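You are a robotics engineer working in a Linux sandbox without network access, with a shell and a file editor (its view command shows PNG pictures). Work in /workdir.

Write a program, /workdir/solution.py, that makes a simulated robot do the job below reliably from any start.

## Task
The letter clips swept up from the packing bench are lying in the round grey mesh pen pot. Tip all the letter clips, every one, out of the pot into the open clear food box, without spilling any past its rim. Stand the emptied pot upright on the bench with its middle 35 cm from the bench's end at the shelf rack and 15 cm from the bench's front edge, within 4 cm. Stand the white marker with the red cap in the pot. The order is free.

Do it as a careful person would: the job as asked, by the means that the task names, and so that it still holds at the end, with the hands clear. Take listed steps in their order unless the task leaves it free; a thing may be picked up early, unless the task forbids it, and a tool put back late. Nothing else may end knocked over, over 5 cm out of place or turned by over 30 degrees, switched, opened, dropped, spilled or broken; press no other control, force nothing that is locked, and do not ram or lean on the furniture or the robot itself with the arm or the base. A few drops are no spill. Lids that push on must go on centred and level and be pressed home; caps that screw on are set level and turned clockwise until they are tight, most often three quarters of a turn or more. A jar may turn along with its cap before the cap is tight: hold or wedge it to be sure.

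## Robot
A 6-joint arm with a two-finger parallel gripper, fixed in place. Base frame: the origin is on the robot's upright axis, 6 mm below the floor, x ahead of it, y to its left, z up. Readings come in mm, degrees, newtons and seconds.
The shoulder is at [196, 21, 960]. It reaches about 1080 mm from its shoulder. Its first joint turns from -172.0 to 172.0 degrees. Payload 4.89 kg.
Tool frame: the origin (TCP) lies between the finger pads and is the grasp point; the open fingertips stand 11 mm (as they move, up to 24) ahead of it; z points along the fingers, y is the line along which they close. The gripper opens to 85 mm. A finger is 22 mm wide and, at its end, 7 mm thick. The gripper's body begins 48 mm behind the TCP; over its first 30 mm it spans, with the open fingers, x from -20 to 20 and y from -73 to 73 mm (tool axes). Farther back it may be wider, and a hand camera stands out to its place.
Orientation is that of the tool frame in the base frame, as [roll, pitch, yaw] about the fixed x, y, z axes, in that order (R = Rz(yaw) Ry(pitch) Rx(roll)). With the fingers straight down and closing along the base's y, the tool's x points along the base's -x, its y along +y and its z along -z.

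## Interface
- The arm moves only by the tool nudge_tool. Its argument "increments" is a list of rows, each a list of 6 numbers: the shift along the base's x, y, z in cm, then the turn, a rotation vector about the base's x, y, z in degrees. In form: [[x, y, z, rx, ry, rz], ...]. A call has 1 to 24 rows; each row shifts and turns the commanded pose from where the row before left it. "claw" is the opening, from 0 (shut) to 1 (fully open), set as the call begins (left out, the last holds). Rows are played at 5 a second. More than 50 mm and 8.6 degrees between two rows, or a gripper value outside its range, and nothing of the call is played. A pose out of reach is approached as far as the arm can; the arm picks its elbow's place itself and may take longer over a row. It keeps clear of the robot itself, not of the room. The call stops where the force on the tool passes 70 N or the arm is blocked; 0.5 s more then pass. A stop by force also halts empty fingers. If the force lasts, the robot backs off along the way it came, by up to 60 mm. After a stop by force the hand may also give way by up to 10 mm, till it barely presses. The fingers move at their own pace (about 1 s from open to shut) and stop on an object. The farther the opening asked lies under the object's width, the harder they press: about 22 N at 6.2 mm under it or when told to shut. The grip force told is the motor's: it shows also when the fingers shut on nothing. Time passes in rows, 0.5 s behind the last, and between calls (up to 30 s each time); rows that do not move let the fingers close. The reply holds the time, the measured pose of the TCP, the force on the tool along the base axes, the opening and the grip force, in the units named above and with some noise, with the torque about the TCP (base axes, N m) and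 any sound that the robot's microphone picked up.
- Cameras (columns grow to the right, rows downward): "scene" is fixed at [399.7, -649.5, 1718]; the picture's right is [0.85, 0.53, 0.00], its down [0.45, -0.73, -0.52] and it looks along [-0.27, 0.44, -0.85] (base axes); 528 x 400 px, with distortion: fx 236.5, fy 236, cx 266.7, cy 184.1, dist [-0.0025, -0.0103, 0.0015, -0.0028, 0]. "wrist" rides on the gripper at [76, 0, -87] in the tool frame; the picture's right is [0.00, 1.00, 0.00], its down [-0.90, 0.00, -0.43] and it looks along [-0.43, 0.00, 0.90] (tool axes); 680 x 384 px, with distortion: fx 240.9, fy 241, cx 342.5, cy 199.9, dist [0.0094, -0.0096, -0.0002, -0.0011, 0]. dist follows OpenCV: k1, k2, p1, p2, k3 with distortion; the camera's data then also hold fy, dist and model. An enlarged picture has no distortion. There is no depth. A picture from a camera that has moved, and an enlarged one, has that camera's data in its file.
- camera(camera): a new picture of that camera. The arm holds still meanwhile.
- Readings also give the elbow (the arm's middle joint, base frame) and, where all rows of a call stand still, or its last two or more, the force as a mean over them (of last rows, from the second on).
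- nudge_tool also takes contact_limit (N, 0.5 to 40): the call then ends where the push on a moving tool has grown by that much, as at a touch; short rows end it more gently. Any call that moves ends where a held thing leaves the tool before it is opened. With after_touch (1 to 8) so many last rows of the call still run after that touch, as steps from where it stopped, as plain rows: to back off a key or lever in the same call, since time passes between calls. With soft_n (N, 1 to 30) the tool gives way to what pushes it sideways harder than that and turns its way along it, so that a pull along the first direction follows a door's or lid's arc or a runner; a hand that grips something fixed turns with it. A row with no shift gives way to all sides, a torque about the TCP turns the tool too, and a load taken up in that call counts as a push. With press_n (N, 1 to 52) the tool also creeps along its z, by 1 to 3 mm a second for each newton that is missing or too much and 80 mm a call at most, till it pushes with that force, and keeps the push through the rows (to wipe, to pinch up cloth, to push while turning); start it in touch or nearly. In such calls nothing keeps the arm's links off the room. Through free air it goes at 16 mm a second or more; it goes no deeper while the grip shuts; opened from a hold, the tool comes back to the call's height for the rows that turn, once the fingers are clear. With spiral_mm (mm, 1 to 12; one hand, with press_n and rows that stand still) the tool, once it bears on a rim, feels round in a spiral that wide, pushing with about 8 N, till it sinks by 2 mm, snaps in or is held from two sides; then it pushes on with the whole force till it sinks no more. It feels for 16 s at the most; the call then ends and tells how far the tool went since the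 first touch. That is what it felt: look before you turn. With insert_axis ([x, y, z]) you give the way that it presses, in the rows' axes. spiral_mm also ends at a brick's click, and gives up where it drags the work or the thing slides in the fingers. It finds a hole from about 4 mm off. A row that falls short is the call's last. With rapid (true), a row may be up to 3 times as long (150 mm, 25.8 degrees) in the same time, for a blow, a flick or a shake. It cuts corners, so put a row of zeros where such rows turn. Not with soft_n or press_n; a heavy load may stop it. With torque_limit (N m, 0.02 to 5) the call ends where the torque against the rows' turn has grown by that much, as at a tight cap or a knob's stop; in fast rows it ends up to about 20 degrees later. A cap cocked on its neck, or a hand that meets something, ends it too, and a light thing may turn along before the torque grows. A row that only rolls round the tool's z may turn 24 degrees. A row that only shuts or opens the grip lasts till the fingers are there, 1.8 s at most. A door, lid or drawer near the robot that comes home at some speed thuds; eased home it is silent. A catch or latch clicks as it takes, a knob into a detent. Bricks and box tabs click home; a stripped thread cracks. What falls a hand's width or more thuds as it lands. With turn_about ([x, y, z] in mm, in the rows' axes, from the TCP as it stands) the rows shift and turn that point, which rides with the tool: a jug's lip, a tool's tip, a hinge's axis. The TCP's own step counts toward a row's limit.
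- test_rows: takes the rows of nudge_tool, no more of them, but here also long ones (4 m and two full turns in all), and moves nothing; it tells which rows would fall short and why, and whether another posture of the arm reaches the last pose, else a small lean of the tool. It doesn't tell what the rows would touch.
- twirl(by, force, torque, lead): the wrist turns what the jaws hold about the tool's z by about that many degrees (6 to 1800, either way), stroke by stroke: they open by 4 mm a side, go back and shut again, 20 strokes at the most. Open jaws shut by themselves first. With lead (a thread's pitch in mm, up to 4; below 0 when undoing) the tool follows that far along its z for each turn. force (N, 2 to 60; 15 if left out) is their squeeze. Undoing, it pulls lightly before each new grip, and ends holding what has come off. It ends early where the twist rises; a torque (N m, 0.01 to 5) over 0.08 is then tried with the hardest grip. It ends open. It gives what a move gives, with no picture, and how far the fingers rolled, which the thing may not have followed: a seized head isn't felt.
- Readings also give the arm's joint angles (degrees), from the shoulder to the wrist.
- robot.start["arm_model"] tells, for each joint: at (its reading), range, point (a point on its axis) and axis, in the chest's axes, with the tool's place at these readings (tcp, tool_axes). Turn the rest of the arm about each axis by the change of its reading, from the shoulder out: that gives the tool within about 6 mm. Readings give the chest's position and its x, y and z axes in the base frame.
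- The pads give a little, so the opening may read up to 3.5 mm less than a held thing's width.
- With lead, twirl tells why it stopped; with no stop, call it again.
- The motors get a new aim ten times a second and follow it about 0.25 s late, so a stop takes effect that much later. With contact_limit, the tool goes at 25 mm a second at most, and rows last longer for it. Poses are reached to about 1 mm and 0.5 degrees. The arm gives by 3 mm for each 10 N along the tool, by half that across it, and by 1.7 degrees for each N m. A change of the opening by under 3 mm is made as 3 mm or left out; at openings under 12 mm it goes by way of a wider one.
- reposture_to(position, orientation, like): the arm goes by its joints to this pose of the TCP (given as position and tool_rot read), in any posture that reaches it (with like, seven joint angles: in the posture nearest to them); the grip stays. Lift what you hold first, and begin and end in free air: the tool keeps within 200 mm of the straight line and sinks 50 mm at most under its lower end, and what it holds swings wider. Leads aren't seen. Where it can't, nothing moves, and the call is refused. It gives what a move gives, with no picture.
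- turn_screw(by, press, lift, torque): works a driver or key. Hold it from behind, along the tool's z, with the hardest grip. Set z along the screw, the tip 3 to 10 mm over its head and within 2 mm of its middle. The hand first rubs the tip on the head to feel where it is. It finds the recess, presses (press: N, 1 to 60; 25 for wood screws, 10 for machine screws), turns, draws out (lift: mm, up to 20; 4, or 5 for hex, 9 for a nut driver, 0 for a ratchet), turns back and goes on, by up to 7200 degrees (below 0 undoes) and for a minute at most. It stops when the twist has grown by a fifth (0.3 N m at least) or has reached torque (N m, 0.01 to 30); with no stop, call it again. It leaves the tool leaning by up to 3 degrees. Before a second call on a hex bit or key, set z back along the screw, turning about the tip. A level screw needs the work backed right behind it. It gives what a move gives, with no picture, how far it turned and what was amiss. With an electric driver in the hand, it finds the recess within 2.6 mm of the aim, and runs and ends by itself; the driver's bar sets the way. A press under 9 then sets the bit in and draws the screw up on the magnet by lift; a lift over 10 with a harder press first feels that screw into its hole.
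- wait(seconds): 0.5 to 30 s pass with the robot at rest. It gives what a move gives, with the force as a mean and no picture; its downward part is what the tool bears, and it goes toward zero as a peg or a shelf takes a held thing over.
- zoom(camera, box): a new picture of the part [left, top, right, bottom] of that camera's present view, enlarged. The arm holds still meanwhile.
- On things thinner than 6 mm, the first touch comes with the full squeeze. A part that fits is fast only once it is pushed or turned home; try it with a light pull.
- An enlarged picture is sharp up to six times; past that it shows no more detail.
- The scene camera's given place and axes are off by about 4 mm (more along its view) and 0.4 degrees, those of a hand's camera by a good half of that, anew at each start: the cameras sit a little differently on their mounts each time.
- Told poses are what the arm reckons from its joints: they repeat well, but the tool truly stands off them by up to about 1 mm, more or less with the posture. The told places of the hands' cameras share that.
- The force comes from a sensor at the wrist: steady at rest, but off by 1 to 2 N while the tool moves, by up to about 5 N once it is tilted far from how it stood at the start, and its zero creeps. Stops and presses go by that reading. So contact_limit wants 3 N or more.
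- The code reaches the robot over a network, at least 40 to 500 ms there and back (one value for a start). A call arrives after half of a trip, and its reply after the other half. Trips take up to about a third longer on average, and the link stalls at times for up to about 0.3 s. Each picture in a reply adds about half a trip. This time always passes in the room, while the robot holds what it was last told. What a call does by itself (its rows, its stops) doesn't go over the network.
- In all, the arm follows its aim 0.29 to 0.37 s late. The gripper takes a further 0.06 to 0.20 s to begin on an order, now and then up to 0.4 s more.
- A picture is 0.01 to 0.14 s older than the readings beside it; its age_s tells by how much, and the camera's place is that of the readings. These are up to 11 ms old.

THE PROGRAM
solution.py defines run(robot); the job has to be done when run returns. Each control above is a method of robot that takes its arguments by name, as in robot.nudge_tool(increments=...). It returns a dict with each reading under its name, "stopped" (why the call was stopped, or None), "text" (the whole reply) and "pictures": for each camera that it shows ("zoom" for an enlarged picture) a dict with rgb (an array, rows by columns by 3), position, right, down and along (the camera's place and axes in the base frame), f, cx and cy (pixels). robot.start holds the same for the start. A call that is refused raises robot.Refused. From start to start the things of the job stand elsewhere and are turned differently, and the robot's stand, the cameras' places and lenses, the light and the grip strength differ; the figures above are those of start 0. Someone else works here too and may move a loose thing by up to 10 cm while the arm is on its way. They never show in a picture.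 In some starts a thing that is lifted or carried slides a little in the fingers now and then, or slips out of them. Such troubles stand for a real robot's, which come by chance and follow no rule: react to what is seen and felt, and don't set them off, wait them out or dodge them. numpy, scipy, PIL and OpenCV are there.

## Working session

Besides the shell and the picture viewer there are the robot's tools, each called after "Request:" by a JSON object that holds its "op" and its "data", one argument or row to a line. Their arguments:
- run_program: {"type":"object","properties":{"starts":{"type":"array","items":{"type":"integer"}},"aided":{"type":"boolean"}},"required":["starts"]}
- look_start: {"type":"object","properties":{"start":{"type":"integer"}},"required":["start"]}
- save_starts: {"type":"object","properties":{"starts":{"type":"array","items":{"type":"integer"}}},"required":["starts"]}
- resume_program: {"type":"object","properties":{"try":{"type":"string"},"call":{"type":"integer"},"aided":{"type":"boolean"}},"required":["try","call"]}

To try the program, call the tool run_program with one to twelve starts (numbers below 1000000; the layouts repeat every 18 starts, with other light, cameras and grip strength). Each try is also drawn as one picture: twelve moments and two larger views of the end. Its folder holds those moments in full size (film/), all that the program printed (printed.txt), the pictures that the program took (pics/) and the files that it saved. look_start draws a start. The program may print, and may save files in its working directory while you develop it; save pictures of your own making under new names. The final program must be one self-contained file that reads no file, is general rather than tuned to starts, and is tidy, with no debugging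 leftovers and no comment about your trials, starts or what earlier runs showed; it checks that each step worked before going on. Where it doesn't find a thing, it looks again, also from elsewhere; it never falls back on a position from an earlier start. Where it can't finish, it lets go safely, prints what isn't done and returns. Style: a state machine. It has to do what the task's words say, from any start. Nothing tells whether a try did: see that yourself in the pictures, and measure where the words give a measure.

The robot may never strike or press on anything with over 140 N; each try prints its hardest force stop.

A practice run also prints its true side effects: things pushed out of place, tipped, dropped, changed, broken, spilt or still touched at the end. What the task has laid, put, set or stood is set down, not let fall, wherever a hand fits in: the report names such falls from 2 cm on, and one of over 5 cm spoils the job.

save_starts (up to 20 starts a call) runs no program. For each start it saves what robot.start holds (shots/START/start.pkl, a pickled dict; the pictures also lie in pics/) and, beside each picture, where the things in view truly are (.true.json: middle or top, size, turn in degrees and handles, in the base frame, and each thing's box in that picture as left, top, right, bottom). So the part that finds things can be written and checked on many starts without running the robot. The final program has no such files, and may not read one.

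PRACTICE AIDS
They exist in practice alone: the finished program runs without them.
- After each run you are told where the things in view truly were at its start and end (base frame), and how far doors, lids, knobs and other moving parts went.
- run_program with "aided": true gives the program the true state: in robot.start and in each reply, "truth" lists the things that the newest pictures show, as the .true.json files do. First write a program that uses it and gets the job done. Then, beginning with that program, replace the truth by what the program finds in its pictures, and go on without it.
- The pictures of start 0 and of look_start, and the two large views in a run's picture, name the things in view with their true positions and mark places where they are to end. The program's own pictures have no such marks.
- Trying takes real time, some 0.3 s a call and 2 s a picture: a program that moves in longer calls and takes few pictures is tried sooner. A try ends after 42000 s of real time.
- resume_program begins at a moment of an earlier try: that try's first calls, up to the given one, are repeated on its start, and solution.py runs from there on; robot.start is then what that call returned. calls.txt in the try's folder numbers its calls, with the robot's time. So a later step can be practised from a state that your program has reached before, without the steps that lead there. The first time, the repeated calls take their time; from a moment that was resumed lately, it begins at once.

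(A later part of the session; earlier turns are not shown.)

```bash
cd /workdir && md5sum solution.py && wc -l solution.py && python3 -m py_compile solution.py && echo compiled && ls runs | grep '^050' && sed -n 1,80p chk.py && ls runs/050_start134 && grep -nE "open\(|imwrite|truth|pickle|np\.save|np\.load" solution.py
```

```text
d5456a89a62829abf13f67b176669557  solution.py
1069 solution.py
compiled
050_start124
050_start125
050_start126
050_start127
050_start128
050_start129
050_start130
050_start131
050_start132
050_start133
050_start134
050_start135
import numpy as np
h=lambda a:np.array([np.cos(np.radians(a)),np.sin(np.radians(a))])
D={87:((872,-366,916,-90),(614,95,965),(564,-110,-152),[(577,-93,935),(544,-110,937),(524,-132,926)],(614,98,980)),
88:((841,-339,916,-95),(618,130,965),(691,-27,63),[(695,-21,940),(695,-34,927),(680,-64,933)],(615,131,979)),
89:((846,-447,905,-96),(636,27,954),(525,-162,178),[(535,-167,922),(497,-167,916),(467,-170,926)],(638,27,969)),
90:((845,-325,915,-93),(610,136,964),(630,0,-27),[(664,-13,926),(623,-13,932),(593,23,925)],(609,137,979)),
91:((906,-334,902,-92),(658,122,951),(700,-175,-65),[(698,-195,913),(707,-152,919),(675,-139,911)],(656,124,965)),
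92:((874,-355,902,-91),(624,95,951),(652,-95,-14),[(692,-99,912),(608,-91,914),(646,-93,913)],(626,95,966)),
93:((818,-373,902,-97),(614,103,950),(702,-65,-88),[(708,-41,917),(692,-77,920),(693,-110,922)],(613,102,965)),
94:((869,-413,903,-95),(648,54,951),(669,-206,-5),[(706,-208,914),(638,-220,924),(629,-195,912)],(651,53,966)),
95:((898,-314,904,-91),(647,142,953),(730,-26,3),[(758,-15,927),(751,-26,915),(698,-36,914)],(645,144,968)),
96:((923,-386,901,-93),(687,78,950),(697,-160,99),[(679,-154,919),(711,-147,917),(716,-189,912)],(684,80,964)),
97:((868,-299,900,-89),(602,147,949),(706,-5,63),[(714,32,911),(683,-12,917),(696,-43,910)],(603,146,964)),
98:((859,-271,906,-91),(604,184,955),(604,55,170),[(649,51,917),(588,56,929),(561,59,915)],(604,183,969))}
for s,(b,p,x,cl,m) in D.items():
    u=h(b[3]+90); v=h(b[3]+180); goal=np.array(b[:2])-260*u+450*v
    loc=np.abs([[(np.array(c[:2])-x[:2])@h(x[2]+a) for a in (0,90)] for c in cl]).max(0)
    print(s,'pot off %.0f z %d'%(np.linalg.norm(goal-p[:2]),p[2]-b[2]),'| clips max along/across',loc.round(),'top',max(c[2] for c in cl)-b[2],'| marker off %.0f z %d'%(np.linalg.norm(np.subtract(m[:2],p[:2])),m[2]-b[2]))
calls.txt
film
film.png
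pics
printed.txt
solution.py
```

```bash
cd /workdir && for d in runs/050_start*; do echo "== $d"; cat $d/printed.txt; done
```

```text
== runs/050_start124
The job is done.
== runs/050_start125
The job is done.
== runs/050_start126
Setback in take_marker: the marker slipped out of the fingers
The job is done.
== runs/050_start127
The job is done.
== runs/050_start128
The job is done.
== runs/050_start129
The job is done.
== runs/050_start130
The job is done.
== runs/050_start131
The job is done.
== runs/050_start132
The job is done.
== runs/050_start133
The job is done.
== runs/050_start134
Setback in take_pot: the pot slipped out of the fingers
Setback in take_marker: the marker slipped out of the fingers
Setback in take_marker: the marker slipped out of the fingers
Setback in take_marker: the marker slipped out of the fingers
The job is done.
== runs/050_start135
Setback in take_marker: the marker slipped out of the fingers
Setback in take_marker: the marker slipped out of the fingers
The job is done.
```

View /workdir/runs/050_start134/film.png

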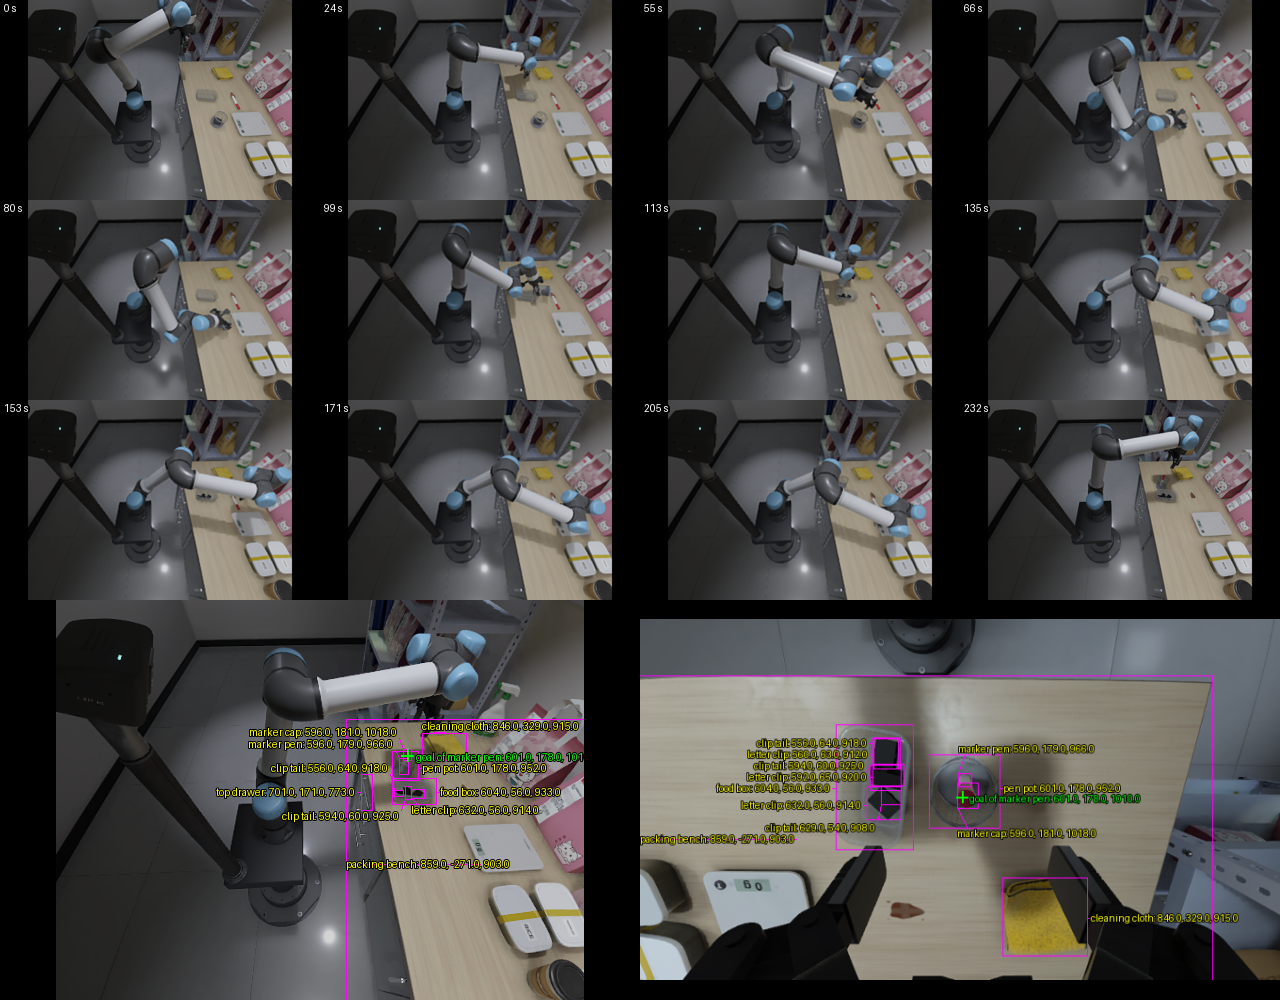

